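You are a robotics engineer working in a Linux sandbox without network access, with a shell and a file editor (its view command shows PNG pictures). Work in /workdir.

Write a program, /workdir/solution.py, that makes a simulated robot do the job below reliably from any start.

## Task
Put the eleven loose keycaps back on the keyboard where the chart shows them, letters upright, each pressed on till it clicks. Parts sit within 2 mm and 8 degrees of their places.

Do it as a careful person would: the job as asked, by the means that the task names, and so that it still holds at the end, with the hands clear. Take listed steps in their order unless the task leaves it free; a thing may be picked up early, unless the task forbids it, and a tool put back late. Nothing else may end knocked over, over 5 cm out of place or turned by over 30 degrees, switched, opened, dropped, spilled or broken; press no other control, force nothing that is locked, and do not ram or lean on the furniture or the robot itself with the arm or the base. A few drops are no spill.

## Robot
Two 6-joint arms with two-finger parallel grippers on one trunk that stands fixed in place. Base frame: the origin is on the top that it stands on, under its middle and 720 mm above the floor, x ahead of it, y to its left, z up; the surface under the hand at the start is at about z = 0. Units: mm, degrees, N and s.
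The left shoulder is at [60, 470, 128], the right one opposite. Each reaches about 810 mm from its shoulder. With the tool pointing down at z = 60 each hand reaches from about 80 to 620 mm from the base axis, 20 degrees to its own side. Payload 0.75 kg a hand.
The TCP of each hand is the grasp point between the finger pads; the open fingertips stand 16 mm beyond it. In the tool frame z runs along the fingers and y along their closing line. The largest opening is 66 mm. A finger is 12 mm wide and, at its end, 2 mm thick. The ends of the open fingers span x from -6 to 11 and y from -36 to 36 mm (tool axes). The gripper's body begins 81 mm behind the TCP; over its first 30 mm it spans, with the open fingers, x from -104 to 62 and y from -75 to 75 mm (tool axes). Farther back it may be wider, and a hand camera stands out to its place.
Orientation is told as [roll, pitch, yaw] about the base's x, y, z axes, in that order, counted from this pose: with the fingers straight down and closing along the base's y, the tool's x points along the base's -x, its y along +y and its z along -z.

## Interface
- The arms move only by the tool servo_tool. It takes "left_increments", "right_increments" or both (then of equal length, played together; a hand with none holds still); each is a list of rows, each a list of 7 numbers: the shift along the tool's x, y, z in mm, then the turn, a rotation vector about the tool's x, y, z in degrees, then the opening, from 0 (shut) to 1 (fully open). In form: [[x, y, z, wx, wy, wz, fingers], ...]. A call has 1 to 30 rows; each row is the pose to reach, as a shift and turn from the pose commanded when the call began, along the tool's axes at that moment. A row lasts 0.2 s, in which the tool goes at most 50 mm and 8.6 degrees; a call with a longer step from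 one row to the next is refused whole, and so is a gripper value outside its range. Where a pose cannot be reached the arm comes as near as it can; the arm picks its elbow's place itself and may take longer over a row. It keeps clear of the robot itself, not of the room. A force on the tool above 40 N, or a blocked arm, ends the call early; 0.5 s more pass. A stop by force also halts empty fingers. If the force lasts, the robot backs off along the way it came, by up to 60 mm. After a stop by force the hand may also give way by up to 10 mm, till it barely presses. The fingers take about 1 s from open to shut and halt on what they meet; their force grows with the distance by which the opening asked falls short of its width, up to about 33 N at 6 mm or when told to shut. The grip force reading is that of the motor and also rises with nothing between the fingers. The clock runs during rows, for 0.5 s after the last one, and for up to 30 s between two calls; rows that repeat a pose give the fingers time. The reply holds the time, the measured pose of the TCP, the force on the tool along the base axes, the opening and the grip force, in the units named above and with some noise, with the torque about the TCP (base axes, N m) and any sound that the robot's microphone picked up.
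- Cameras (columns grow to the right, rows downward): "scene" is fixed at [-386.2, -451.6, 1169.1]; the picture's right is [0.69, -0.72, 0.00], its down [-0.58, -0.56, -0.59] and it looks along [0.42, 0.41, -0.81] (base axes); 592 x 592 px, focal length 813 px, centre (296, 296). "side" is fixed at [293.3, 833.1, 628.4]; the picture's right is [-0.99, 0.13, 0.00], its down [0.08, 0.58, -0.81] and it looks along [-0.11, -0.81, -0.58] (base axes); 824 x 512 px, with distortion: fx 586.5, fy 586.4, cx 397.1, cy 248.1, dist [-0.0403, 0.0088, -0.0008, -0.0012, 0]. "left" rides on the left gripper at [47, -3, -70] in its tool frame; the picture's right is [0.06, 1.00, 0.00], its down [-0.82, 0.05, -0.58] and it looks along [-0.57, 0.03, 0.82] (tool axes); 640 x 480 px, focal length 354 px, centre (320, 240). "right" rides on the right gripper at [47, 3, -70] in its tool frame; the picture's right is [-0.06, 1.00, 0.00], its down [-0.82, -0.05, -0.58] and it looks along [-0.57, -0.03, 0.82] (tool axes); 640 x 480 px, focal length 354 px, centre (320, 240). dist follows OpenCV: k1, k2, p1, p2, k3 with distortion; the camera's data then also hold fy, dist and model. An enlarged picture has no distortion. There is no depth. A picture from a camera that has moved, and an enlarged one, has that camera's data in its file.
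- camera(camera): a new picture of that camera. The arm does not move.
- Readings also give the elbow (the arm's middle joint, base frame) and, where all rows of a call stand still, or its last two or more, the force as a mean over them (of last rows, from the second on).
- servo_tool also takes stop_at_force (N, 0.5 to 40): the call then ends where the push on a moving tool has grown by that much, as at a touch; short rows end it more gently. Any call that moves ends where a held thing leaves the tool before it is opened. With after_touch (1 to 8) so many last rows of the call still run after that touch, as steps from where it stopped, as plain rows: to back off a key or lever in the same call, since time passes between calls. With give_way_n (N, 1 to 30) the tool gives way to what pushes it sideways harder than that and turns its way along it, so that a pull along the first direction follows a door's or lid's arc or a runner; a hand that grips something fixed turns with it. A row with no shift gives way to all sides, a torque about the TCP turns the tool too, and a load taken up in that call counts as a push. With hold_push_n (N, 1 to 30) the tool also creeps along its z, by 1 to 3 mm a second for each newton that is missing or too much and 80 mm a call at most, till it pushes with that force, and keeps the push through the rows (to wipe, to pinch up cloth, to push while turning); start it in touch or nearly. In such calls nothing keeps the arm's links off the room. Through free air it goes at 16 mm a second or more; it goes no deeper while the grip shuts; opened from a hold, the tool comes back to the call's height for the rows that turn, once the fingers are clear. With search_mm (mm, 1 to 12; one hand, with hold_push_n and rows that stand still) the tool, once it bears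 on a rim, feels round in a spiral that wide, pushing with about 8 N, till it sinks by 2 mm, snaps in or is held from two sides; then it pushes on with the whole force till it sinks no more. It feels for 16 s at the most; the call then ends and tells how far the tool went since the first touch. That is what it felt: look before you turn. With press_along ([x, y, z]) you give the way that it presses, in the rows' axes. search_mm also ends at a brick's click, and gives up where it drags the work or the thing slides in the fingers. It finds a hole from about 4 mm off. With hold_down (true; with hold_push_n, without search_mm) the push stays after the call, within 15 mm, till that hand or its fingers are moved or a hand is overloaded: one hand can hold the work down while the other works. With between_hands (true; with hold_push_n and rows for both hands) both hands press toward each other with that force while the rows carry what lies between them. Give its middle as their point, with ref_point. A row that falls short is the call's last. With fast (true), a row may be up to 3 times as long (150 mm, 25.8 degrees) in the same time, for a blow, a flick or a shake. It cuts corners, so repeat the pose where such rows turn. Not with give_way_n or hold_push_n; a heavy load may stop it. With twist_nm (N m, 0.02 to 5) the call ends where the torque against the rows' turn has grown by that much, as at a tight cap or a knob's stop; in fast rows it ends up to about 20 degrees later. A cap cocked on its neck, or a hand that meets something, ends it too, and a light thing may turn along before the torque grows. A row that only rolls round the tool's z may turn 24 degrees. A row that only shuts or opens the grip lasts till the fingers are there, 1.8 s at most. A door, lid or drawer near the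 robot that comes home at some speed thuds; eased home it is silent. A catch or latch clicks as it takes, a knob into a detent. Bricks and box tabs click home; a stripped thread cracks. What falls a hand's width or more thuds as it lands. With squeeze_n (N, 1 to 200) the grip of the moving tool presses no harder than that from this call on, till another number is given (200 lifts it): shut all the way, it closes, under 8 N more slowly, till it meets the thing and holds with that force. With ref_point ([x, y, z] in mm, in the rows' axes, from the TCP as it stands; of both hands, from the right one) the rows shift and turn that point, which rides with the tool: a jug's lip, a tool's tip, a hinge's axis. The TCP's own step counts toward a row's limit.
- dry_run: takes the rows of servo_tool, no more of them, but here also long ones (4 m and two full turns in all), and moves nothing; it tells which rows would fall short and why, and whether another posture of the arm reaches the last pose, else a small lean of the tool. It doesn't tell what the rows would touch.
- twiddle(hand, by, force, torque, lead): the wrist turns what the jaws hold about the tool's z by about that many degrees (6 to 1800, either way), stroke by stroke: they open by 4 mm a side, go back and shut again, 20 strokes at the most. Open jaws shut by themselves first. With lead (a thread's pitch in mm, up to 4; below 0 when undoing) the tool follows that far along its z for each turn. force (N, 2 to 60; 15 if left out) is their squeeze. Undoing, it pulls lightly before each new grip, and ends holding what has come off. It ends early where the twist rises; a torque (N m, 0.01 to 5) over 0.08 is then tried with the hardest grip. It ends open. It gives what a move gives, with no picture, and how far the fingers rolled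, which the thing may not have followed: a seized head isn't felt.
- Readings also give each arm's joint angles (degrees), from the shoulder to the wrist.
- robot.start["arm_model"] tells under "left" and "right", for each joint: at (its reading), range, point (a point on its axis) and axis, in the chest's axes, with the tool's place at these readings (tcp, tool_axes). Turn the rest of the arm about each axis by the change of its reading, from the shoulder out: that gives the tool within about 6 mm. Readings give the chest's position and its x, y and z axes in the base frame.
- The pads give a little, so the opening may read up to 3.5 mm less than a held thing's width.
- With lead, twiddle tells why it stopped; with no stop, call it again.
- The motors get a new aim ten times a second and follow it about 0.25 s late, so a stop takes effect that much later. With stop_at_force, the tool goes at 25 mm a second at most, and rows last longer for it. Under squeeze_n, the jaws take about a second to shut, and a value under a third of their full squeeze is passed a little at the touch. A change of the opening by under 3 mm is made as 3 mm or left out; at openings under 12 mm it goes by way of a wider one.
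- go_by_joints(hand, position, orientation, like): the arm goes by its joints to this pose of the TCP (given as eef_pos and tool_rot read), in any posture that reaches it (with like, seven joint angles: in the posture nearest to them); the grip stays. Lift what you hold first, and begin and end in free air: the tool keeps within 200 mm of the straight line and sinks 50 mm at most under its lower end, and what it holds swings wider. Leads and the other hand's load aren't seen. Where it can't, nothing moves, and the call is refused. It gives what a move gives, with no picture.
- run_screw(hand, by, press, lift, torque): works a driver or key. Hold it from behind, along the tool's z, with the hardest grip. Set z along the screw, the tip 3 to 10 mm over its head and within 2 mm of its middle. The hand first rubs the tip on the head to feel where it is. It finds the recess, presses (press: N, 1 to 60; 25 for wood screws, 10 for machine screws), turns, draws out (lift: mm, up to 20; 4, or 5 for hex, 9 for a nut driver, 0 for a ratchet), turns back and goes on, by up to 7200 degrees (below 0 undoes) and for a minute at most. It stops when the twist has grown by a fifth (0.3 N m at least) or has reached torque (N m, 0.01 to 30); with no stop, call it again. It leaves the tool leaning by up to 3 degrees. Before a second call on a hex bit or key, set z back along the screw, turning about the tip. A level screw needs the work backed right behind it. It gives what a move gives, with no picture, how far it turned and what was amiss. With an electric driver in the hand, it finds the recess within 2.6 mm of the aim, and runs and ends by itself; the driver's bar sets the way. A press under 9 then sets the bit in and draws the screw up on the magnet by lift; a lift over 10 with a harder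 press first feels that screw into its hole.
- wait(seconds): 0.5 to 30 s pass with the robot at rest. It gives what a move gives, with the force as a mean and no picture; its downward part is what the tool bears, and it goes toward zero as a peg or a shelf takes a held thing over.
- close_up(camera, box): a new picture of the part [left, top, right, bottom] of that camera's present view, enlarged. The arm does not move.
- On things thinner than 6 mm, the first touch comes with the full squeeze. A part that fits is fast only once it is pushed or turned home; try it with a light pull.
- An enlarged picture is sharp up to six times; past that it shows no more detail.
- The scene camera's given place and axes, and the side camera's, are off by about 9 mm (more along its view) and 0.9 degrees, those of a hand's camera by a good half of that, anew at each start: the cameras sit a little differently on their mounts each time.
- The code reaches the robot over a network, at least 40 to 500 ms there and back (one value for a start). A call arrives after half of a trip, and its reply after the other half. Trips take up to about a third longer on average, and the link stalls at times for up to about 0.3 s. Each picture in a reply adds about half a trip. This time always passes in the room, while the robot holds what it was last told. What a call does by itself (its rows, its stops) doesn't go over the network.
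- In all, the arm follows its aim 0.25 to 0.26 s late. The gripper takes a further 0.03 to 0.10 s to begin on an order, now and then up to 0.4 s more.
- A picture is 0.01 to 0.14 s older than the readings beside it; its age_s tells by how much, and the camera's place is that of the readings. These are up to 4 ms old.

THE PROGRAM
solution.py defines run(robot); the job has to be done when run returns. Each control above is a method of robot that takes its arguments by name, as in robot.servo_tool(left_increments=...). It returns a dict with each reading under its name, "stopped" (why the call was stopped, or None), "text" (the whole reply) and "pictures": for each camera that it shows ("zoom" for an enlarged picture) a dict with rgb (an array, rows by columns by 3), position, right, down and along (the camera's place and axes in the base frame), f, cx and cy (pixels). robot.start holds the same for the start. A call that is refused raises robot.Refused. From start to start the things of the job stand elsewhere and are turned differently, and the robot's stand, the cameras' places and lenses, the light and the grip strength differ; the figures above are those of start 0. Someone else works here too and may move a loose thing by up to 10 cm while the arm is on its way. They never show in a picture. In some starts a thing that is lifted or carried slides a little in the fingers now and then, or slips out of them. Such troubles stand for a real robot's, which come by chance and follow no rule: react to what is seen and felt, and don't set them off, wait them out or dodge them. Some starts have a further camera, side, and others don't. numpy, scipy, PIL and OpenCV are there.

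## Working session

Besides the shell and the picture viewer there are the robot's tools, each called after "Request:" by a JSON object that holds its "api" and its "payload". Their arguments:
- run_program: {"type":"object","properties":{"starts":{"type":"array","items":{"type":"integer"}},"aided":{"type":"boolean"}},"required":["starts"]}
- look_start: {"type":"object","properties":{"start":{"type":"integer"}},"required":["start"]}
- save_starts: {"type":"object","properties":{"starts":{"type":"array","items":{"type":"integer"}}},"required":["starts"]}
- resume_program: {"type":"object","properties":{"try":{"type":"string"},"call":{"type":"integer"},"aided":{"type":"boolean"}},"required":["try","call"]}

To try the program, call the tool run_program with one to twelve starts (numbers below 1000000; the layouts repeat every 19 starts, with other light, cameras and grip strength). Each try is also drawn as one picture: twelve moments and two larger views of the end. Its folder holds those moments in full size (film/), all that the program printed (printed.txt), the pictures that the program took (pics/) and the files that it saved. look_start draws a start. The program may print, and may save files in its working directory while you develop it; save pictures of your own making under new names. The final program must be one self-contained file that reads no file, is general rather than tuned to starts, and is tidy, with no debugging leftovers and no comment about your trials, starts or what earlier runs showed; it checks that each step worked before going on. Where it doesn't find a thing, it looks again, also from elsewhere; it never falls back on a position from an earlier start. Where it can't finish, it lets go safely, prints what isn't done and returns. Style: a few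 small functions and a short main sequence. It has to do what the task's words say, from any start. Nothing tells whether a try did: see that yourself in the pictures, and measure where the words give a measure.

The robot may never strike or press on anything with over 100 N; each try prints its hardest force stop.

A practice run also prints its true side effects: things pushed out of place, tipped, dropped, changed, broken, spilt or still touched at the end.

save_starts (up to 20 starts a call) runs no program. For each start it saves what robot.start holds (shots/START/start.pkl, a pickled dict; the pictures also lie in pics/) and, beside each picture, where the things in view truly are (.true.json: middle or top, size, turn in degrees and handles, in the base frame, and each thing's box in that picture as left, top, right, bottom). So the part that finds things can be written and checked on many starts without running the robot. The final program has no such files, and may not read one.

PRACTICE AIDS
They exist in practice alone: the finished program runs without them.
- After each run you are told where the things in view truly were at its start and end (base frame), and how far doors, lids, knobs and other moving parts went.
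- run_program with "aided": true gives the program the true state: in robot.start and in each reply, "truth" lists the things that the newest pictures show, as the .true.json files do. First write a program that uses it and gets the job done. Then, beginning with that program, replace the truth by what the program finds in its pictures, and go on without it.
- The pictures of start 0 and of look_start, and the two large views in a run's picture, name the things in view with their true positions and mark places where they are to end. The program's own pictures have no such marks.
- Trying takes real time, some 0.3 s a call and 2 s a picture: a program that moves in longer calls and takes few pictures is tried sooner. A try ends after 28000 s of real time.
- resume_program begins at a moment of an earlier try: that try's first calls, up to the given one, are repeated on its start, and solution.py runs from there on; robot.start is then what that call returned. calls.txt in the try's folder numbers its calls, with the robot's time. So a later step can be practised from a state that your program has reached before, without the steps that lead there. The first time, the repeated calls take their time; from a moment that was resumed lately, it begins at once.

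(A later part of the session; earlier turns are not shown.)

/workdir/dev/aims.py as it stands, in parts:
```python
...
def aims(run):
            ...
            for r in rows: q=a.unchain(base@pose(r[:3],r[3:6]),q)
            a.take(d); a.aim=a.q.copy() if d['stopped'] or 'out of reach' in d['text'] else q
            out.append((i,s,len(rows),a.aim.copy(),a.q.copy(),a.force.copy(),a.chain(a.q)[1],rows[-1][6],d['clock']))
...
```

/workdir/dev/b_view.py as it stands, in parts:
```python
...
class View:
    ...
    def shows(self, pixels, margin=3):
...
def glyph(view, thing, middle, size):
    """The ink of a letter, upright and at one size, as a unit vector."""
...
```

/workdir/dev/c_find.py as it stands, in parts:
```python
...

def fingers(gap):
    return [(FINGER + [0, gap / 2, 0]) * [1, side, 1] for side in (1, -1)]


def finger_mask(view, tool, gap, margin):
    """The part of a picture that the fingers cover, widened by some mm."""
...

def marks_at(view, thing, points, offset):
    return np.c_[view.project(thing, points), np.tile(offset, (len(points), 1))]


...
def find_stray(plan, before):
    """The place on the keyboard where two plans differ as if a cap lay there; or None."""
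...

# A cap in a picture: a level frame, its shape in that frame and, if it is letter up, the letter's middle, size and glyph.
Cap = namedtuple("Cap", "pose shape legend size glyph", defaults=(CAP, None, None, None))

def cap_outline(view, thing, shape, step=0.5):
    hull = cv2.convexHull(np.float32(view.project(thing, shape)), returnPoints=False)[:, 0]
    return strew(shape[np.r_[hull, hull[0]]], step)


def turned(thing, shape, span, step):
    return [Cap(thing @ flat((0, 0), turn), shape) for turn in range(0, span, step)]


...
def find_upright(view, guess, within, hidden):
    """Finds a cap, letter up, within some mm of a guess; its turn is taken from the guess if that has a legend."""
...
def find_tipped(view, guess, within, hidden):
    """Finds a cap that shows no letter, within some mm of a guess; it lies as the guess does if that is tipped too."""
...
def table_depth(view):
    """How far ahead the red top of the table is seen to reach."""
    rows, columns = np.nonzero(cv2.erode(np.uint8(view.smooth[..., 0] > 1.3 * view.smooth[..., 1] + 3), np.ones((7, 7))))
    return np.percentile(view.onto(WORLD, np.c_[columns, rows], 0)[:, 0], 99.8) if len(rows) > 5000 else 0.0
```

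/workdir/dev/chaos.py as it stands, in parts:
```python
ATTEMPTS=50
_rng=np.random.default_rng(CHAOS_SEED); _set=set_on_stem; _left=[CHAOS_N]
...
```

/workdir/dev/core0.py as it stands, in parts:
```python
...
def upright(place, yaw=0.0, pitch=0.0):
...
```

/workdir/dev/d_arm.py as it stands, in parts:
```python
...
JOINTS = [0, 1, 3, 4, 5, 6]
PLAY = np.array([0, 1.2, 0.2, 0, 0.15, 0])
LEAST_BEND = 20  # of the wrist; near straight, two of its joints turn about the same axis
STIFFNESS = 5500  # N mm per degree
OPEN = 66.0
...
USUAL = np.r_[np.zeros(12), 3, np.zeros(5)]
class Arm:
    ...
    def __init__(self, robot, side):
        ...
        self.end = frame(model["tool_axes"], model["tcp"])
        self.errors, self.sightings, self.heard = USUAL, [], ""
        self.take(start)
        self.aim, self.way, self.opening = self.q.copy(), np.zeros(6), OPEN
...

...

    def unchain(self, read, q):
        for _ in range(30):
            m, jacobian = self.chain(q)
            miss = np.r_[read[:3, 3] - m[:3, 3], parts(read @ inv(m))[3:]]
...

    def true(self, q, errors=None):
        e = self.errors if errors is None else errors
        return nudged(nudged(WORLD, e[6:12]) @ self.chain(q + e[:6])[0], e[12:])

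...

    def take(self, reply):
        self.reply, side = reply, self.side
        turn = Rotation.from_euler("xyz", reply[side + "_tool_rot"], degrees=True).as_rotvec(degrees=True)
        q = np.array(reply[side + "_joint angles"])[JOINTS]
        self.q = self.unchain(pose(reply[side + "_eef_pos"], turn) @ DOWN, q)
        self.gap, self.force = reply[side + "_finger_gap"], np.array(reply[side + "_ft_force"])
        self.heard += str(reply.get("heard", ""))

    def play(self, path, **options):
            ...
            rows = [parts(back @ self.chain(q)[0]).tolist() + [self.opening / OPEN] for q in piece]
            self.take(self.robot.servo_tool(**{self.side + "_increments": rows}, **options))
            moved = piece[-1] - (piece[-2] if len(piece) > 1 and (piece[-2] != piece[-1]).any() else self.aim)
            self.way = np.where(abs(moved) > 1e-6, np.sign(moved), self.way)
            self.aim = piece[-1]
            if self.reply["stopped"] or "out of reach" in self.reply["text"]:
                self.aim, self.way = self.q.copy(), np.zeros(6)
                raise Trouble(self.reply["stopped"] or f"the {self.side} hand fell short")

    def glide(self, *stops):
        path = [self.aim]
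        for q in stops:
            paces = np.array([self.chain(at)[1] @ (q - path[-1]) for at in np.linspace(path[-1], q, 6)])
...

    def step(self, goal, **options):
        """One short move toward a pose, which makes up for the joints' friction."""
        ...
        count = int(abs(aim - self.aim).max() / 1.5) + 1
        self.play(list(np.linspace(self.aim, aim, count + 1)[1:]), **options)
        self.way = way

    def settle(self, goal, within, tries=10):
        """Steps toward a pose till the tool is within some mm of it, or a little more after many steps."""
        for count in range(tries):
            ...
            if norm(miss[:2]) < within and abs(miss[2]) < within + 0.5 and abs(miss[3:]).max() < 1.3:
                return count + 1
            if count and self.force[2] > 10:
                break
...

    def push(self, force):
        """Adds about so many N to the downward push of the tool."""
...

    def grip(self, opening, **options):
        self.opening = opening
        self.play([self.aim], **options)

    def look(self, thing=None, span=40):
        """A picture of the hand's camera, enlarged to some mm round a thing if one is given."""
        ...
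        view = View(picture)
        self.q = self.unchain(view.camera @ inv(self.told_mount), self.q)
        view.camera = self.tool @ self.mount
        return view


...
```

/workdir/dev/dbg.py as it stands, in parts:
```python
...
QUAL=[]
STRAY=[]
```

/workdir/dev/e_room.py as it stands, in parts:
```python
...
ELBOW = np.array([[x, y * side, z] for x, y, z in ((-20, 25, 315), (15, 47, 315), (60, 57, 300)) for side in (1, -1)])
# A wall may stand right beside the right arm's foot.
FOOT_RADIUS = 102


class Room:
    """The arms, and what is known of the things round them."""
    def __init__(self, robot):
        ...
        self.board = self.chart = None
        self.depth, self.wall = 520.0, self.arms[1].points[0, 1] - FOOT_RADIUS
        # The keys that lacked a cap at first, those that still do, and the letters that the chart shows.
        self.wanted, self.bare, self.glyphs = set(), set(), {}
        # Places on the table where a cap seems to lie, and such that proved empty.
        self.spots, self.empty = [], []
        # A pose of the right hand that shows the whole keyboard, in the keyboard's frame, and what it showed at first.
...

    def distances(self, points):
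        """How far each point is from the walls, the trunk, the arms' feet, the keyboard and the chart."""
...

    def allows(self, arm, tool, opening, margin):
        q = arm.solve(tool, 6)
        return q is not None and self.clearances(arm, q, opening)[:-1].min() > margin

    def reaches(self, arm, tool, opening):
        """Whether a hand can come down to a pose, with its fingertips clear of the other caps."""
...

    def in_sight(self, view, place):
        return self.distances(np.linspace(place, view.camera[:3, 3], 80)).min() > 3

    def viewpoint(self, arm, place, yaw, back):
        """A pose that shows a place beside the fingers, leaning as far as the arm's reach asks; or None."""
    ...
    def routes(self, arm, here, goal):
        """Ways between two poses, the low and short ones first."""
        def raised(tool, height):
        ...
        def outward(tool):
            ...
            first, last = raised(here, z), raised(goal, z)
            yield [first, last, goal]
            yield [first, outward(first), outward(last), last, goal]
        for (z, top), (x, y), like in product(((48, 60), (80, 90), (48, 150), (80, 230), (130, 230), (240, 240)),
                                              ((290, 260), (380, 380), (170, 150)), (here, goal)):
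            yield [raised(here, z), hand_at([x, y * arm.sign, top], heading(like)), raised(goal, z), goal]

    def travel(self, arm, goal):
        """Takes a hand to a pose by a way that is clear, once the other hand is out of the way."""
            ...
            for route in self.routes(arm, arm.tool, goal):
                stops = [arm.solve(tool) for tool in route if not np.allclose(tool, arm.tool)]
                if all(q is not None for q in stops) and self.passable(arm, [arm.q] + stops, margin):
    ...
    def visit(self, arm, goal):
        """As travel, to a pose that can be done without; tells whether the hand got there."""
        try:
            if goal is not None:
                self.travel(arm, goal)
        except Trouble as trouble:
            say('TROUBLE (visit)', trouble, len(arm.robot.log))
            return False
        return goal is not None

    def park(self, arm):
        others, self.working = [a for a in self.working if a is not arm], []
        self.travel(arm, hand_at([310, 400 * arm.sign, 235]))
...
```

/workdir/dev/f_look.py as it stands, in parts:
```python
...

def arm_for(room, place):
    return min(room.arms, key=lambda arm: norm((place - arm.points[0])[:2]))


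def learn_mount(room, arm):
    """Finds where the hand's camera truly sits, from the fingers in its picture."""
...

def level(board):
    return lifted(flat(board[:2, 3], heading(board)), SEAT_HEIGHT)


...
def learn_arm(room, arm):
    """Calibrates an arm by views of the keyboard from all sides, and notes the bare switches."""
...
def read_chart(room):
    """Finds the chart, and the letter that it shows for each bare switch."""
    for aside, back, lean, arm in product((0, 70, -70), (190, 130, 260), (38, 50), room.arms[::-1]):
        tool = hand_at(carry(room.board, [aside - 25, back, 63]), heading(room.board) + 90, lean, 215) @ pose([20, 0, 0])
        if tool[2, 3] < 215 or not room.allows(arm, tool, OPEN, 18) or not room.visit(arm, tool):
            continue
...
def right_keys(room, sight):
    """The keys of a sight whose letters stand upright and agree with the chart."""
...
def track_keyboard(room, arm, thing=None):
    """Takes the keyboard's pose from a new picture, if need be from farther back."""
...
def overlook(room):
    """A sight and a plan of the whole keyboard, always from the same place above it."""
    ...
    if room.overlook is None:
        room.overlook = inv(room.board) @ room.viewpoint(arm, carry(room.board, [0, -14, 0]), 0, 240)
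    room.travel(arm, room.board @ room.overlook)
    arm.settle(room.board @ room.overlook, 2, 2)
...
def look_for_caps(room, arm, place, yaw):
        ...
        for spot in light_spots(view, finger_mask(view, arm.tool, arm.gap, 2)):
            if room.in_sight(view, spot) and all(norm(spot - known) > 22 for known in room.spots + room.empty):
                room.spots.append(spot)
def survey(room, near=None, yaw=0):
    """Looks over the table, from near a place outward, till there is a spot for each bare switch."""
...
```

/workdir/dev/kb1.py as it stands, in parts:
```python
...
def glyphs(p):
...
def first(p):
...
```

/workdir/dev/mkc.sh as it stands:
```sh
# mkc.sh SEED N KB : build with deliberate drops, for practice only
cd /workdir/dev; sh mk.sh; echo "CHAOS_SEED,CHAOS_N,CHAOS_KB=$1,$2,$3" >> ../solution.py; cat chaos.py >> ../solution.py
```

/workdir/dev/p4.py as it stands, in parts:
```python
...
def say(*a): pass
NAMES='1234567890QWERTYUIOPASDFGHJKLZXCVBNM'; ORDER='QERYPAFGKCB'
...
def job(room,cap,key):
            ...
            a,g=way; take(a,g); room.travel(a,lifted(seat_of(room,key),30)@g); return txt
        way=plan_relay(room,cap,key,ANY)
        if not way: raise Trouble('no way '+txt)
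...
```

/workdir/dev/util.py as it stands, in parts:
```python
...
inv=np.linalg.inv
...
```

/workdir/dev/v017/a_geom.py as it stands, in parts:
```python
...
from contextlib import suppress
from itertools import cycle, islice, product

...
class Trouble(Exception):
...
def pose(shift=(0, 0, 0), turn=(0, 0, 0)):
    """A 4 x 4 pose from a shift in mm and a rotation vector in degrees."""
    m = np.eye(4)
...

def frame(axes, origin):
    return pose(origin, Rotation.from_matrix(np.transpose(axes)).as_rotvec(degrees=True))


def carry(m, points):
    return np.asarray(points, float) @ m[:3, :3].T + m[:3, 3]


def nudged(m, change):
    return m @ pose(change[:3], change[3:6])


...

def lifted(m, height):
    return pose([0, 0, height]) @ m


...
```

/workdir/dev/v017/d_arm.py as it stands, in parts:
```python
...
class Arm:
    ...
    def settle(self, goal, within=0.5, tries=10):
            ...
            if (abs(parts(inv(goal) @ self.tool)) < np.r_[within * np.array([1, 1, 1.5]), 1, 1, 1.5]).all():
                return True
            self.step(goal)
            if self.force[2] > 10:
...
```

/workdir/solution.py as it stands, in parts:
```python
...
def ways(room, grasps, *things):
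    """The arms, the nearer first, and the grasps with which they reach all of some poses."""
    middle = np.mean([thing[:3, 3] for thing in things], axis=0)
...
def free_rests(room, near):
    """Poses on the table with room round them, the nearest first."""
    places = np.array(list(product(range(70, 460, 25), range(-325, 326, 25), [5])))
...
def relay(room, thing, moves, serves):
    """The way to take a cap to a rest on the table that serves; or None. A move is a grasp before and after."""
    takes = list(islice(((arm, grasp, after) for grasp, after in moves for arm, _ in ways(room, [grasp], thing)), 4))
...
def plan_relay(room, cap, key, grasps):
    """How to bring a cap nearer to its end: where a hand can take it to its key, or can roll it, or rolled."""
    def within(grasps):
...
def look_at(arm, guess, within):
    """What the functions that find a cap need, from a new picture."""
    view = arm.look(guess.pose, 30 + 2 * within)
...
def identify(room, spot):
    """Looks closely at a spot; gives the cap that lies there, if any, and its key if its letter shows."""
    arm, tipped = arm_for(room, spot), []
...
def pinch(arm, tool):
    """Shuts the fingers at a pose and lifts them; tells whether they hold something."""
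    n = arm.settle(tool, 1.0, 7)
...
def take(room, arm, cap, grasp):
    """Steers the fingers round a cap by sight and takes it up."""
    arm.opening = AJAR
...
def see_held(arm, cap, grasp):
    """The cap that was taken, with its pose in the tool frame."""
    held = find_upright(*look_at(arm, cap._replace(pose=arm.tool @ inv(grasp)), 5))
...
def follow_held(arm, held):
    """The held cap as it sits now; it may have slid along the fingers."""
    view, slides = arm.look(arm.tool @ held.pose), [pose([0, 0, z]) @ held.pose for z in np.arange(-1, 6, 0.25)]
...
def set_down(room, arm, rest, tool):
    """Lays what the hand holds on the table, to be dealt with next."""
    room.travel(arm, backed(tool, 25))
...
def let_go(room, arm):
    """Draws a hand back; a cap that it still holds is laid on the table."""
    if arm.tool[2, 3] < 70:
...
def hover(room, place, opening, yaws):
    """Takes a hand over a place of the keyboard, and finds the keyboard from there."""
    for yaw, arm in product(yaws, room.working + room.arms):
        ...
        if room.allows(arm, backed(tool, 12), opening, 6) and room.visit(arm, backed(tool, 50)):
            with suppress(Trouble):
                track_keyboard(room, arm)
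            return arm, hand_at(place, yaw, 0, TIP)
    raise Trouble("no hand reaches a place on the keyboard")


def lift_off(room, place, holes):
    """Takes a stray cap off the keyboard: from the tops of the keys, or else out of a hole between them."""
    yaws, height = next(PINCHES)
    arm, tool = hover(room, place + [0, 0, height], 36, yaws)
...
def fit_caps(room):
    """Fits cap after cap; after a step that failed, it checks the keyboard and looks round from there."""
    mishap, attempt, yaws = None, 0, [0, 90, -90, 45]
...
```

```bash
cd /workdir/dev; mkdir -p v020; cp [a-g]_*.py v020/; python3 - <<'E'
import re
def sub(f,a,b,n=1):
    s=open(f).read(); assert s.count(a)>=1,(f,a); open(f,'w').write(s.replace(a,b,n))
for f in ('c_find.py','e_room.py','f_look.py'):
    s=open(f).read(); s=re.sub(r'\n *(say\(|STRAY\.append|QUAL\.append).*','',s); open(f,'w').write(s)
s=open('a_geom.py').read()
open('a_geom.py','w').write('''"""Puts loose keycaps back on a keyboard, where the chart behind it shows their letters.

The hands' cameras find the keyboard, which also serves to calibrate the arms, then the chart and the caps.
Each cap is read, taken by its walls, let down on its stem and pressed till it clicks. A cap that no hand can take
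straight to its key is first laid down elsewhere, and one that has tipped is rolled upright.
Units are mm, degrees and N; a pose is a 4 x 4 matrix.
"""
'''+s)
sub('a_geom.py','"""A 4 x 4 pose from a shift in mm and a rotation vector in degrees."""','"""A pose from a shift and a rotation vector."""')
sub('a_geom.py','''def frame(axes, origin):
''','''def frame(axes, origin):
    """A pose from its three axes and its origin."""
''')
sub('a_geom.py','''def carry(m, points):
''','''def carry(m, points):
    """Points of a pose's own frame, in the frame that it is given in."""
''')
sub('a_geom.py','''def nudged(m, change):
''','''def nudged(m, change):
    """A pose shifted and turned along its own axes."""
''')
sub('a_geom.py','''def lifted(m, height):
''','''def lifted(m, height):
    """A pose moved straight up."""
''')
sub('c_find.py','''# A cap in a picture: a level frame, its shape in that frame and, if it is letter up, the letter's middle, size and glyph.''','''# A cap in a picture: a level frame, its shape in that frame and, if it is upright, its letter's middle, size and glyph.''')
sub('c_find.py','''    rows, columns = np.nonzero(cv2.erode(np.uint8(view.smooth[..., 0] > 1.3 * view.smooth[..., 1] + 3), np.ones((7, 7))))
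''','''    red = np.uint8(view.smooth[..., 0] > 1.3 * view.smooth[..., 1] + 3)
    rows, columns = np.nonzero(cv2.erode(red, np.ones((7, 7))))
''')
sub('c_find.py','''def fingers(gap):
''','''def fingers(gap):
    """The outlines of both fingers at some opening."""
''')
sub('c_find.py','''def marks_at(view, thing, points, offset):
''','''def marks_at(view, thing, points, offset):
    """Marks for some points of a thing, each at the same offset from its key."""
''')
sub('c_find.py','''def cap_outline(view, thing, shape, step=0.5):
''','''def cap_outline(view, thing, shape, step=0.5):
    """Points along the outline that a cap has in a picture."""
''')
sub('c_find.py','''def turned(thing, shape, span, step):
''','''def turned(thing, shape, span, step):
    """Caps at one place, turned step by step."""
''')
sub('d_arm.py','''PLAY = np.array([0, 1.2, 0.2, 0, 0.15, 0])
''','''PLAY = np.array([0, 1.2, 0.2, 0, 0.15, 0])  # how far each joint's aim moves back before friction lets it follow
''')
sub('d_arm.py','''    def unchain(self, read, q):
''','''    def unchain(self, read, q):
        """The joint angles near q at which the tool reads a given pose; or None."""
''')
sub('d_arm.py','''    def true(self, q, errors=None):
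''','''    def true(self, q, errors=None):
        """The tool's true pose at these joint angles."""
''')
sub('d_arm.py','''    def take(self, reply):
        self.reply, side = reply, self.side
        turn = Rotation.from_euler("xyz", reply[side + "_tool_rot"], degrees=True).as_rotvec(degrees=True)
        q = np.array(reply[side + "_joint angles"])[JOINTS]
        self.q = self.unchain(pose(reply[side + "_eef_pos"], turn) @ DOWN, q)
''','''    def locate(self, read, q):
        """Refines the joint angles by a reading of the tool's pose."""
        fine = self.unchain(read, q)
        self.q = q if fine is None else fine

    def note(self, reply):
        """Keeps the readings of a reply."""
        side = self.side
        turn = Rotation.from_euler("xyz", reply[side + "_tool_rot"], degrees=True).as_rotvec(degrees=True)
        self.locate(pose(reply[side + "_eef_pos"], turn) @ DOWN, np.array(reply[side + "_joint angles"])[JOINTS])
''')
sub('d_arm.py','''        self.heard += str(reply.get("heard", ""))''','''        self.clicks += str(reply.get("heard")).count("snap")''')
sub('d_arm.py','''self.errors, self.sightings, self.heard = USUAL, [], ""
        self.take(start)''','''self.errors, self.sightings, self.clicks = USUAL, [], 0
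        self.note(start)''')
sub('d_arm.py','''            self.take(self.robot.servo_tool(**{self.side + "_increments": rows}, **options))
''','''            try:
                reply = self.robot.servo_tool(**{self.side + "_increments": rows}, **options)
            except self.robot.Refused as refusal:
                raise Trouble(refusal) from refusal
            self.note(reply)
''')
sub('d_arm.py','''            if self.reply["stopped"] or "out of reach" in self.reply["text"]:''','''            if reply["stopped"] or "out of reach" in reply["text"]:''')
sub('d_arm.py','''raise Trouble(self.reply["stopped"] or''','''raise Trouble(reply["stopped"] or''')
sub('d_arm.py','''    def glide(self, *stops):
''','''    def glide(self, *stops):
        """Goes through some joint angles at a steady pace."""
''')
sub('d_arm.py','''    def step(self, goal, **options):''','''    def step(self, goal):''')
sub('d_arm.py','''count + 1)[1:]), **options)''','''count + 1)[1:]))''')
sub('d_arm.py','''                return count + 1
''','''                return True
''')
sub('d_arm.py','''        """Steps toward a pose till the tool is within some mm of it, or a little more after many steps."""''','''        """Steps toward a pose, and tells whether the tool got within some mm of it; each step allows a little more."""''')
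sub('d_arm.py','''    def grip(self, opening, **options):
''','''    def grip(self, opening, **options):
        """Opens or shuts the fingers on the spot."""
''')
sub('d_arm.py','''        self.q = self.unchain(view.camera @ inv(self.told_mount), self.q)
''','''        self.locate(view.camera @ inv(self.told_mount), self.q)
''')
sub('e_room.py','''# A wall may stand right beside the right arm's foot.
FOOT_RADIUS = 102
''','''FOOT_RADIUS = 102
''')
sub('e_room.py','''        self.depth, self.wall = 520.0''','''        # Till more of the table is seen, a wall may stand close ahead; one may stand beside the right arm's foot.
        self.depth, self.wall = 520.0''')
sub('e_room.py','''        # The keys that lacked a cap at first, those that still do, and the letters that the chart shows.
        self.wanted, self.bare, self.glyphs = set(), set(), {}
''','''        # The letters that the chart shows, by key.
        self.glyphs = {}
        # The keys that lacked a cap at first, those that still do, and those that were pressed without a click.
        self.wanted, self.bare, self.silent = set(), set(), set()
''')
sub('e_room.py','''        # Places on the table where a cap seems to lie, and such that proved empty.
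        self.spots, self.empty = [], []''','''        # Places on the table where a cap seems to lie, and such that are passed over for now.
        self.spots, self.skipped = [], []''')
sub('e_room.py','''    def allows(self, arm, tool, opening, margin):
''','''    def allows(self, arm, tool, opening, margin):
        """Whether a hand reaches a pose and keeps a margin from everything there."""
''')
sub('e_room.py','''    def in_sight(self, view, place):
''','''    def in_sight(self, view, place):
        """Whether nothing stands between a camera and a place."""
''')
sub('e_room.py','''        try:
            if goal is not None:
                self.travel(arm, goal)
        except Trouble as trouble:
            return False
        return goal is not None

    def park(self, arm):
''','''        with suppress(Trouble):
            if goal is not None:
                self.travel(arm, goal)
                return True
        return False

    def park(self, arm):
        """Takes a hand up and out to its own side."""
''')
sub('f_look.py','room.spots + room.empty','room.spots + room.skipped')
sub('f_look.py','''def arm_for(room, place):
''','''def arm_for(room, place):
    """The arm that stands nearer to a place."""
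''')
sub('f_look.py','''def level(board):
''','''def level(board):
    """A pose of the keyboard, set flat on the table."""
''')
sub('f_look.py','''        tool = hand_at(carry(room.board, [aside - 25, back, 63]), heading(room.board) + 90, lean, 215) @ pose([20, 0, 0])
''','''        place = carry(room.board, [aside - 25, back, 63])
        tool = hand_at(place, heading(room.board) + 90, lean, 215) @ pose([20, 0, 0])
''')
sub('f_look.py','''        room.overlook = inv(room.board) @ room.viewpoint(arm, carry(room.board, [0, -14, 0]), 0, 240)
''','''        tool = room.viewpoint(arm, carry(room.board, [0, -14, 0]), 0, 240)
        room.overlook = inv(room.board) @ (arm.tool if tool is None else tool)
''')
E
cat > g_job.py <<'E'


# ---------------------------------------------------------------- choosing a way

AJAR, SQUEEZE = 28.0, 8
TIP_HEIGHT = 2.7
ROLL = 72
QUARTERS = (90, 0, 180, -90)
# Poses of the tool in a cap's frame: straight down with the fingertips low on its walls, and any that will hold.
STRAIGHT = [hand_at([0, 0, TIP_HEIGHT], yaw, 0, TIP) for yaw in QUARTERS]
ANY = [hand_at([0, 0, TIP_HEIGHT + abs(lean) / 20], yaw + skew, lean, TIP)
       for skew, lean, yaw in product((0, 10, -10, 20, -20, 32, -32, 45), (0, 10, -10, 20, -20, 28, -28, 35), QUARTERS)]
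# These lean toward the top of a tipped cap, so that the hand can roll it over to the other side.
ROLLING = [hand_at([-2.6, 0, 5.2], 180, 40, TIP), hand_at([-2.2, 0, 4.8], 0, 40 - ROLL, TIP)]


def seat_of(room, key):
    """The pose of a key's cap when it is home."""
    return room.board @ pose(SEATS[key])


def ways(room, grasps, *things):
    """The arms, the nearer first, and the grasps with which they reach all of some poses."""
    middle = np.mean([thing[:3, 3] for thing in things], axis=0)
    arms = sorted(room.arms, key=lambda arm: norm(middle - arm.points[0]))
    return ((arm, grasp) for grasp in grasps for arm in arms
            if all(room.reaches(arm, thing @ grasp, AJAR) for thing in things))


def direct_ways(room, thing, key):
    """The ways to take a cap straight to its key."""
    return ways(room, STRAIGHT, thing, lifted(seat_of(room, key), 15))


def free_rests(room, near):
    """Poses on the table with room round them, the nearest first."""
    places = np.array(list(product(range(70, 460, 25), range(-325, 326, 25), [5])))
    places = [p for p in places[room.distances(places).min(0) > 35]
              if all(norm(p - spot) > 40 for spot in room.spots + room.skipped)]
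    return [flat(place, yaw) for place in sorted(places, key=lambda p: norm(p - near)) for yaw in (-90, 0, 180, 90)]


def relay(room, thing, moves, serves):
    """The way to take a cap to a rest on the table that serves; or None. A move is a grasp before and after."""
    takes = list(islice(((arm, grasp, after) for grasp, after in moves for arm, _ in ways(room, [grasp], thing)), 4))
    for rest in free_rests(room, carry(room.board, [0, -120, 0])) if takes else []:
        for arm, grasp, after in takes:
            if room.reaches(arm, rest @ after, AJAR) and serves(rest):
                return arm, grasp, rest, rest @ after


def plan_relay(room, cap, key, afresh):
    """How to bring a cap nearer to its end: where a hand can take it to its key, or can roll it, or rolled."""
    def within(grasps):
        return lambda rest: any(ways(room, grasps, rest))

    plain = [(grasp, grasp) for grasp in ANY]
    if afresh:
        plain[:52] = sample(plain[:52], 52)
    if cap.shape is CAP:
        return relay(room, cap.pose, plain, lambda rest: any(direct_ways(room, rest, key)))
    yaws, later = ([0], STRAIGHT) if cap.shape is ON_WALL else (QUARTERS, ROLLING)
    rolls = [(flat((0, 0), yaw) @ grasp, rolled(cap.shape, -ROLL) @ grasp) for grasp in ROLLING for yaw in yaws]
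    return not afresh and relay(room, cap.pose, rolls, within(later)) or relay(room, cap.pose, plain, within(ROLLING))


# ---------------------------------------------------------------- handling caps

def look_at(arm, guess, within):
    """What the functions that find a cap need, from a new picture."""
    view = arm.look(guess.pose, 30 + 2 * within)
    return view, guess, within, finger_mask(view, arm.tool, arm.gap, 1)


def identify(room, spot):
    """Looks closely at a spot; gives the cap that lies there, if any, and its key if its letter shows."""
    arm, tipped = arm_for(room, spot), []
    arm.opening = OPEN
    for yaw in (0, 90, -90, 160):
        if not room.visit(arm, room.viewpoint(arm, spot, yaw * arm.sign, 110)):
            continue
        seen = look_at(arm, Cap(flat(spot)), 22)
        cap = find_upright(*seen)
        if cap:
            *_, (second, _), (best, key) = sorted((cap.glyph @ room.glyphs[key], key) for key in room.wanted)
            if best > max(0.8, second + 0.05):
                return cap, key
        tipped.append(find_tipped(*seen))
        if len(tipped) > 1 and len({id(cap and cap.shape) for cap in tipped[-2:]}) == 1:
            break
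    return next(filter(None, tipped[::-1]), None), None


def pinch(arm, tool):
    """Shuts the fingers at a pose and lifts them; tells whether they hold something."""
    arm.settle(tool, 1.0, 7)
    arm.grip(0, squeeze_n=SQUEEZE)
    arm.step(lifted(arm.tool, 12))
    return arm.gap > 6


def take(room, arm, cap, grasp):
    """Steers the fingers round a cap by sight and takes it up."""
    find = find_upright if cap.shape is CAP else find_tipped
    arm.opening = AJAR
    room.travel(arm, backed(cap.pose @ grasp, 35))
    arm.settle(backed(cap.pose @ grasp, 30), 2)
    cap = find(*look_at(arm, cap, 14))
    if cap is None:
        raise Trouble("a cap is not where it was")
    arm.settle(backed(cap.pose @ grasp, 11), 1.5)
    cap = find(*look_at(arm, cap, 3)) or cap
    if not pinch(arm, cap.pose @ grasp):
        raise Trouble("the fingers missed a cap")
    return cap


def see_held(arm, cap, grasp):
    """The cap that was taken, with its pose in the tool frame."""
    held = find_upright(*look_at(arm, cap._replace(pose=arm.tool @ inv(grasp)), 5))
    if held is None or (grasp @ inv(arm.tool) @ held.pose)[2, 3] < -2:
        raise Trouble("a cap does not sit well in the fingers")
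    return held._replace(pose=inv(arm.tool) @ held.pose)


def follow_held(arm, held):
    """The held cap as it sits now; it may have slid along the fingers."""
    view, slides = arm.look(arm.tool @ held.pose), [pose([0, 0, z]) @ held.pose for z in np.arange(-1, 6, 0.25)]
    matches = [glyph(view, arm.tool @ slid, held.legend, held.size) @ held.glyph for slid in slides]
    if max(matches) < 0.6:
        raise Trouble("a cap has turned in the fingers")
    return held._replace(pose=slides[np.argmax(matches)])


def set_down(room, arm, rest, tool):
    """Lays what the hand holds on the table, to be dealt with next."""
    room.travel(arm, backed(tool, 25))
    for height in (6, 0):
        arm.settle(lifted(tool, height), 1.2, 3)
    arm.grip(AJAR)
    room.spots.insert(0, np.r_[rest[:2, 3], 5])
    arm.step(backed(arm.tool, 25))


def let_go(room, arm):
    """Draws a hand back; a cap that it still holds is laid on the table."""
    if arm.tool[2, 3] < 70:
        arm.step(backed(arm.tool, 20))
    if arm.opening == 0 and arm.gap > 6:
        grasp = hand_at([0, 0, TIP_HEIGHT + 2], 90, 0, TIP)
        rests = sorted(free_rests(room, arm.tool[:3, 3])[:200], key=lambda r: norm(parts(inv(arm.tool) @ r @ grasp)))
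        for rest in rests:
            if room.reaches(arm, rest @ grasp, AJAR):
                return set_down(room, arm, rest, rest @ grasp)


# ---------------------------------------------------------------- at the keyboard

FIRM = 28
# How the fingers feel for a stray cap, one way after the other: their turns, and their height over the keys.
PINCHES = cycle((np.roll(QUARTERS, i), height) for height in (2.5, 1.0) for i in range(3))


def set_on_stem(room, arm, held, key):
    """Lowers the held cap till the fingertips are just above the other keys, and lets it sink on its stem."""
    def over(height):
        return lifted(seat_of(room, key), height) @ inv(held.pose)

    room.travel(arm, over(30))
    track_keyboard(room, arm)
    arm.settle(over(16), 2)
    held = follow_held(arm, held)
    if not arm.settle(over(CAP_HEIGHT + 3 - carry(inv(held.pose), [0, 0, TIP])[2]), 0.7, 18):
        raise Trouble("the hand does not come to rest over a stem")
    arm.grip(arm.gap + 2.3)
    arm.step(backed(arm.tool, 25))
    if key not in right_keys(room, track_keyboard(room, arm)):
        raise Trouble("a cap does not sit on its stem")


def press_home(room, arm, key, yaw):
    """Presses on a cap with the shut fingers till it clicks; one that stays silent gets a second press later."""
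    tool = hand_at(carry(seat_of(room, key), [0, 0, CAP_HEIGHT]), yaw, 0, TIP)
    arm.opening, arm.clicks = 0, 0
    arm.step(backed(tool, 12))
    arm.settle(backed(tool, 4), 1.0)
    above = arm.aim
    arm.step(tool)
    for _ in range(10):
        if not arm.clicks and arm.force[2] < FIRM:
            arm.push(5)
    if arm.clicks or key in room.silent:
        room.bare.discard(key)
    room.silent = room.silent - {key} if arm.clicks else room.silent | {key}
    arm.glide(above)
    arm.step(backed(tool, 25))


def hover(room, place, opening, yaws):
    """Takes a hand over a place of the keyboard, and finds the keyboard from there."""
    for yaw, arm in product(yaws, room.working + room.arms):
        tool = room.board @ hand_at(place, yaw, 0, TIP)
        arm.opening = opening
        if room.allows(arm, backed(tool, 12), opening, 6) and room.visit(arm, backed(tool, 50)):
            with suppress(Trouble):
                track_keyboard(room, arm)
            return arm, hand_at(place, yaw, 0, TIP)
    raise Trouble("no hand reaches a place on the keyboard")


def lift_off(room, place, holes):
    """Takes a stray cap off the keyboard: from the tops of the keys, or else out of a hole between them."""
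    yaws, height = next(PINCHES)
    arm, tool = hover(room, place + [0, 0, height], 36, yaws)
    arm.settle(room.board @ backed(tool, 22), 1.5)
    holds = pinch(arm, room.board @ tool)
    hole = min(SEATS[list(holes)], key=lambda seat: norm(seat - place), default=None)
    if not holds and hole is not None and norm((hole - place)[:2]) < 10:
        tool[:3, 3] = hole + [0, 0, TIP + CAP_HEIGHT - 2.5]
        arm.grip(17.5)
        arm.settle(room.board @ backed(tool, 6), 0.5)
        pinch(arm, room.board @ tool)
    let_go(room, arm)


def check_keyboard(room):
    """Looks over the keyboard, takes a stray cap off it, and presses on caps that have yet to click."""
    for _ in range(3):
        sight, plan = overlook(room)
        right = right_keys(room, sight) & room.wanted
        room.bare |= sight.bare & room.wanted
        stray = find_stray(plan, room.plan)
        if stray is not None and len(room.spots) < len(room.bare - right):
            lift_off(room, stray, room.wanted - right - sight.bare)
        if stray is None or len(room.spots) >= len(room.bare - right):
            break
    for key in right & room.bare:
        arm, tool = hover(room, SEATS[key] + [0, 0, CAP_HEIGHT], AJAR, QUARTERS)
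        press_home(room, arm, key, heading(room.board @ tool))


# ---------------------------------------------------------------- the job

CAPS, MOST_STEPS = 11, 60


def prepare(room):
    """Calibrates the arms, and finds the bare switches, their letters and the loose caps."""
    for arm in room.arms:
        learn_mount(room, arm)
        learn_arm(room, arm)
    room.wanted = set(room.bare)
    read_chart(room)
    room.plan = overlook(room)[1]
    survey(room)


def advance(room, spot, afresh):
    """Fits the cap at a spot, or brings it a step nearer to that; afresh, it is moved by some other grasp."""
    cap, key = identify(room, spot)
    way = key is not None and not afresh and next(direct_ways(room, cap.pose, key), None)
    if way:
        arm, grasp = way
        room.bare.add(key)
        set_on_stem(room, arm, see_held(arm, take(room, arm, cap, grasp), grasp), key)
        press_home(room, arm, key, heading(arm.tool))
    elif way := cap and plan_relay(room, cap, key, afresh):
        arm, grasp, rest, tool = way
        take(room, arm, cap, grasp)
        set_down(room, arm, rest, tool)
    else:
        room.skipped.append(spot)


def fit_caps(room):
    """Fits cap after cap; after a step that failed, it checks the keyboard and looks round from there."""
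    mishap, attempt, yaws = None, 0, [0, 90, -90, 45]
    for _ in range(MOST_STEPS):
        try:
            if mishap is not None or not (room.spots and room.bare):
                let_go(room, room.working[0])
                check_keyboard(room)
                survey(room, mishap, yaws[0])
            if not room.spots and mishap is None:
                yaws, room.skipped = yaws[1:], []
            if not room.bare or not yaws:
                return
            if room.spots:
                attempt += 1
                advance(room, room.spots.pop(0), attempt > 2)
            mishap, attempt = None, 0
        except Trouble:
            mishap, room.skipped = room.working[0].tool[:3, 3] * [1, 1, 0], []


def clear_hands(room):
    """Lays down what a hand may still hold, and takes both hands away."""
    for action, arm in product((let_go, Room.park), room.arms):
        with suppress(Trouble):
            action(room, arm)


def report(room):
    """Prints what is not done."""
    if len(room.wanted) != CAPS:
        print(f"{len(room.wanted)} bare switches were found, not {CAPS}.")
    for key in sorted(room.bare | room.silent):
        row, column = 3 - GRID[key, 1], np.sum(GRID[:key + 1, 1] == GRID[key, 1])
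        print(f"Not done: key {column} of row {row:.0f}", "has no cap." if key in room.bare else "did not click.")


def run(robot):
    room = Room(robot)
    try:
        prepare(room)
        fit_caps(room)
    except Trouble as trouble:
        print(f"Not done: no cap was fitted, because {trouble}.")
    clear_hands(room)
    report(room)
E
sed -i 's/^from itertools import cycle, islice, product$/from itertools import cycle, islice, product\nfrom random import sample/' a_geom.py
cat > mk.sh <<'E'
# mk.sh : the plain program; mk.sh p : with the probe that logs (practice only)
cd /workdir/dev; cat a_geom.py b_view.py c_find.py d_arm.py e_room.py f_look.py g_job.py > ../solution.py
[ -n "$1" ] && cat dbg.py probe.py >> ../solution.py
python3 -c "import ast;ast.parse(open('../solution.py').read())"
E
sed -i 's/sh mk.sh;/sh mk.sh p;/' mkc.sh; sed -i 's/^ATTEMPTS=50/MOST_STEPS=60/' chaos.py
cat > probe.py <<'E'
import pickle
class Rec:
    def __init__(s,robot):
        s._r=robot; s.start=robot.start; s.Refused=robot.Refused; s.log=[('start',{},s._strip(robot.start))]
    def _strip(s,r):
        d={k:v for k,v in r.items() if k!='pictures'}
        d['pictures']={c:{k:(cv2.imencode('.png',v)[1] if k=='rgb' else v) for k,v in p.items()} for c,p in r.get('pictures',{}).items()}
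        return d
    def __getattr__(s,name):
        f=getattr(s._r,name)
        def g(**kw):
            r=f(**kw); s.log.append((name,kw,s._strip(r))); return r
        return g
G={}
def now(): return len(G['robot'].log)
def after(name,f,cls=None):
    old=getattr(cls,name) if cls else globals()[name]
    def g(*a,**k):
        r=old(*a,**k); f(r,*a,**k); return r
    setattr(cls,name,g) if cls else globals().__setitem__(name,g)
def before(name,f,cls=None):
    old=getattr(cls,name) if cls else globals()[name]
    def g(*a,**k): f(*a,**k); return old(*a,**k)
    setattr(cls,name,g) if cls else globals().__setitem__(name,g)
def _ti(s,m):
    Exception.__init__(s,m); a=G['arm']; say('TROUBLE',m,now(),a.tool[:3,3].round(),a.gap)
Trouble.__init__=_ti
after('__init__',lambda r,room,robot:G.update(room=room,arm=room.arms[0]),Room)
before('play',lambda arm,*a,**k:G.update(arm=arm),Arm)
after('learn_arm',lambda r,room,arm:say('arm',len(arm.sightings),parts(room.board)[[0,1,5]],arm.errors[:6],len(room.bare)))
after('find_fingers',lambda r,*a:say('mount',round(r[1],2)))
after('survey',lambda r,room,*a:say('spots',len(room.spots),len(room.bare),round(room.depth),now()))
def _id(r,room,spot):
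    cap,key=r
    if key is not None: say('cap',NAMES[key],parts(cap.pose)[[0,1,2,5]],np.round(sorted(cap.glyph@room.glyphs[k] for k in room.wanted)[:-3:-1],2),now())
    else: say('tipped' if cap else 'nothing',spot[:2].round(),cap and (parts(cap.pose)[[0,1,2,5]],'wall' if cap.shape is ON_WALL else 'top'),now())
after('identify',_id)
after('plan_relay',lambda r,room,cap,key,afresh:say('relay',r[0].side,parts(r[1]@inv(DOWN))[3:].round(),parts(r[2])[[0,1,5]].round(),'ROLL'*(not np.allclose(r[2]@r[1],r[3])),'afresh'*afresh) if r else say('TROUBLE no way',cap.pose[:2,3].round()))
before('take',lambda room,arm,cap,grasp:say('take',arm.side,round(heading(grasp))))
after('see_held',lambda r,arm,cap,grasp:say('held',parts(grasp@r.pose)[[0,1,2,5]],arm.gap))
after('follow_held',lambda r,arm,held:(G.update(held=r),say('hold',round((r.pose-held.pose)[2,3],2),arm.gap)))
before('set_on_stem',lambda room,arm,held,key:G.update(key=key))
def _err(arm): return parts(inv(seat_of(G['room'],G['key']))@arm.tool@G['held'].pose)
before('settle',lambda arm,*a:G.update(n=now()),Arm)
def _st(r,arm,goal,within,tries=10):
    if tries==18: say('try',now()-G['n']+1 if r else 0,0,_err(arm),arm.force); G['open']=r
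    if tries==7: say('down',now()-G['n']+1 if r else 0,parts(inv(goal)@arm.tool)[:3],arm.force)
after('settle',_st,Arm)
after('grip',lambda r,arm,*a,**k:G.pop('open',0) and say('open',_err(arm)[:3],arm.gap),Arm)
after('push',lambda r,arm,f:G.update(push=arm.force[2]),Arm)
after('press_home',lambda r,room,arm,key,yaw:say('press',NAMES[key],G.pop('push',0),arm.clicks or 'TROUBLE no click',now()))
after('track_keyboard',lambda s,room,*a:say('kb',len(s.bare),len(s.lettered),len(right_keys(room,s))))
after('overlook',lambda r,room:G.update(sight=r[0]))
def _fs(r,plan,before_):
    room,sight=G['room'],G['sight']; right=right_keys(room,sight)&room.wanted
    near=[np.roll(before_,s,(0,1)) for s in product(range(-2,3),repeat=2)]; ch=np.maximum(plan-np.max(near,0),np.min(near,0)-plan)>.1
    m=cv2.GaussianBlur(np.float32(ch),(0,0),12).max(); STRAY.append((plan.astype(np.float16),ch,m))
    say('check',''.join(NAMES[k] for k in right),'?',''.join(NAMES[k] for k in room.wanted-right-sight.bare),r,round(m,2),len(STRAY)-1,now())
after('find_stray',_fs)
after('pinch',lambda r,arm,tool:say('pinch',arm.gap))
before('lift_off',lambda room,place,holes:say('lift_off',place,now()))
after('report',lambda r,room:say('LEFT',[NAMES[k] for k in room.bare|room.silent]))
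_run=run
def run(robot):
    np.set_printoptions(precision=2,suppress=True,linewidth=200)
    G['robot']=robot=Rec(robot)
    try: _run(robot)
    except Exception:
        import traceback; say(traceback.format_exc()[-900:]); print('FAILED')
    finally:
        pickle.dump(robot.log,open('log.pkl','wb')); r=G['room']
        pickle.dump(dict(stray=STRAY,plan=r.plan,chart=r.chart,glyphs=r.glyphs,depth=r.depth,arms=[(a.errors,a.mount) for a in r.arms]),open('state.pkl','wb'))
E
sed -i 's/a.take(d)/a.note(d)/' aims.py; sed -i 's/plan_relay(room,cap,key,ANY)/plan_relay(room,cap,key,False)/' p4.py
sh mk.sh; awk 'length>120 {print FILENAME": "FNR": "length}' ../solution.py; grep -n 'say(\|NAMES\|QUAL\|STRAY\|\.empty\|\.heard\|\.reply' ../solution.py; wc ../solution.py; python3 -V; python3 p4.py 1 tip 9; sh mk.sh p
```

```text
 1299  8009 61348 ../solution.py
Python 3.13.15
9 22s max 12s R m lRR mR l vRR
```

```bash
cd /workdir/dev; python3 - <<'E'
def sub(f,a,b,n=1):
    s=open(f).read(); assert s.count(a)>=1,(f,a); open(f,'w').write(s.replace(a,b,n))
sub('e_room.py','"""Ways between two poses, the low and short ones first."""','"""The stops of some ways between two poses, the low and short ways first."""')
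sub('e_room.py','yield [first, last, goal]','yield [first, last]')
sub('e_room.py','outward(last), last, goal]','outward(last), last]')
sub('e_room.py','raised(goal, z), goal]','raised(goal, z)]')
sub('e_room.py','''for tool in route if not np.allclose(tool, arm.tool)]''','''for tool in route if not np.allclose(tool, arm.tool)] + [arm.solve(goal)]''')
E
sh mk.sh; awk 'length>120 {print FILENAME": "FNR": "length}' ../solution.py; sh mk.sh p; cat > judge.py <<'E'
"""judge.py RUN : checks the last truth in aided logs - not available unaided"""
E
rm judge.py; ls ../runs/020_start3
```

```text
calls.txt
film
film.png
log.pkl
out.txt
pics
printed.txt
solution.py
state.pkl
```

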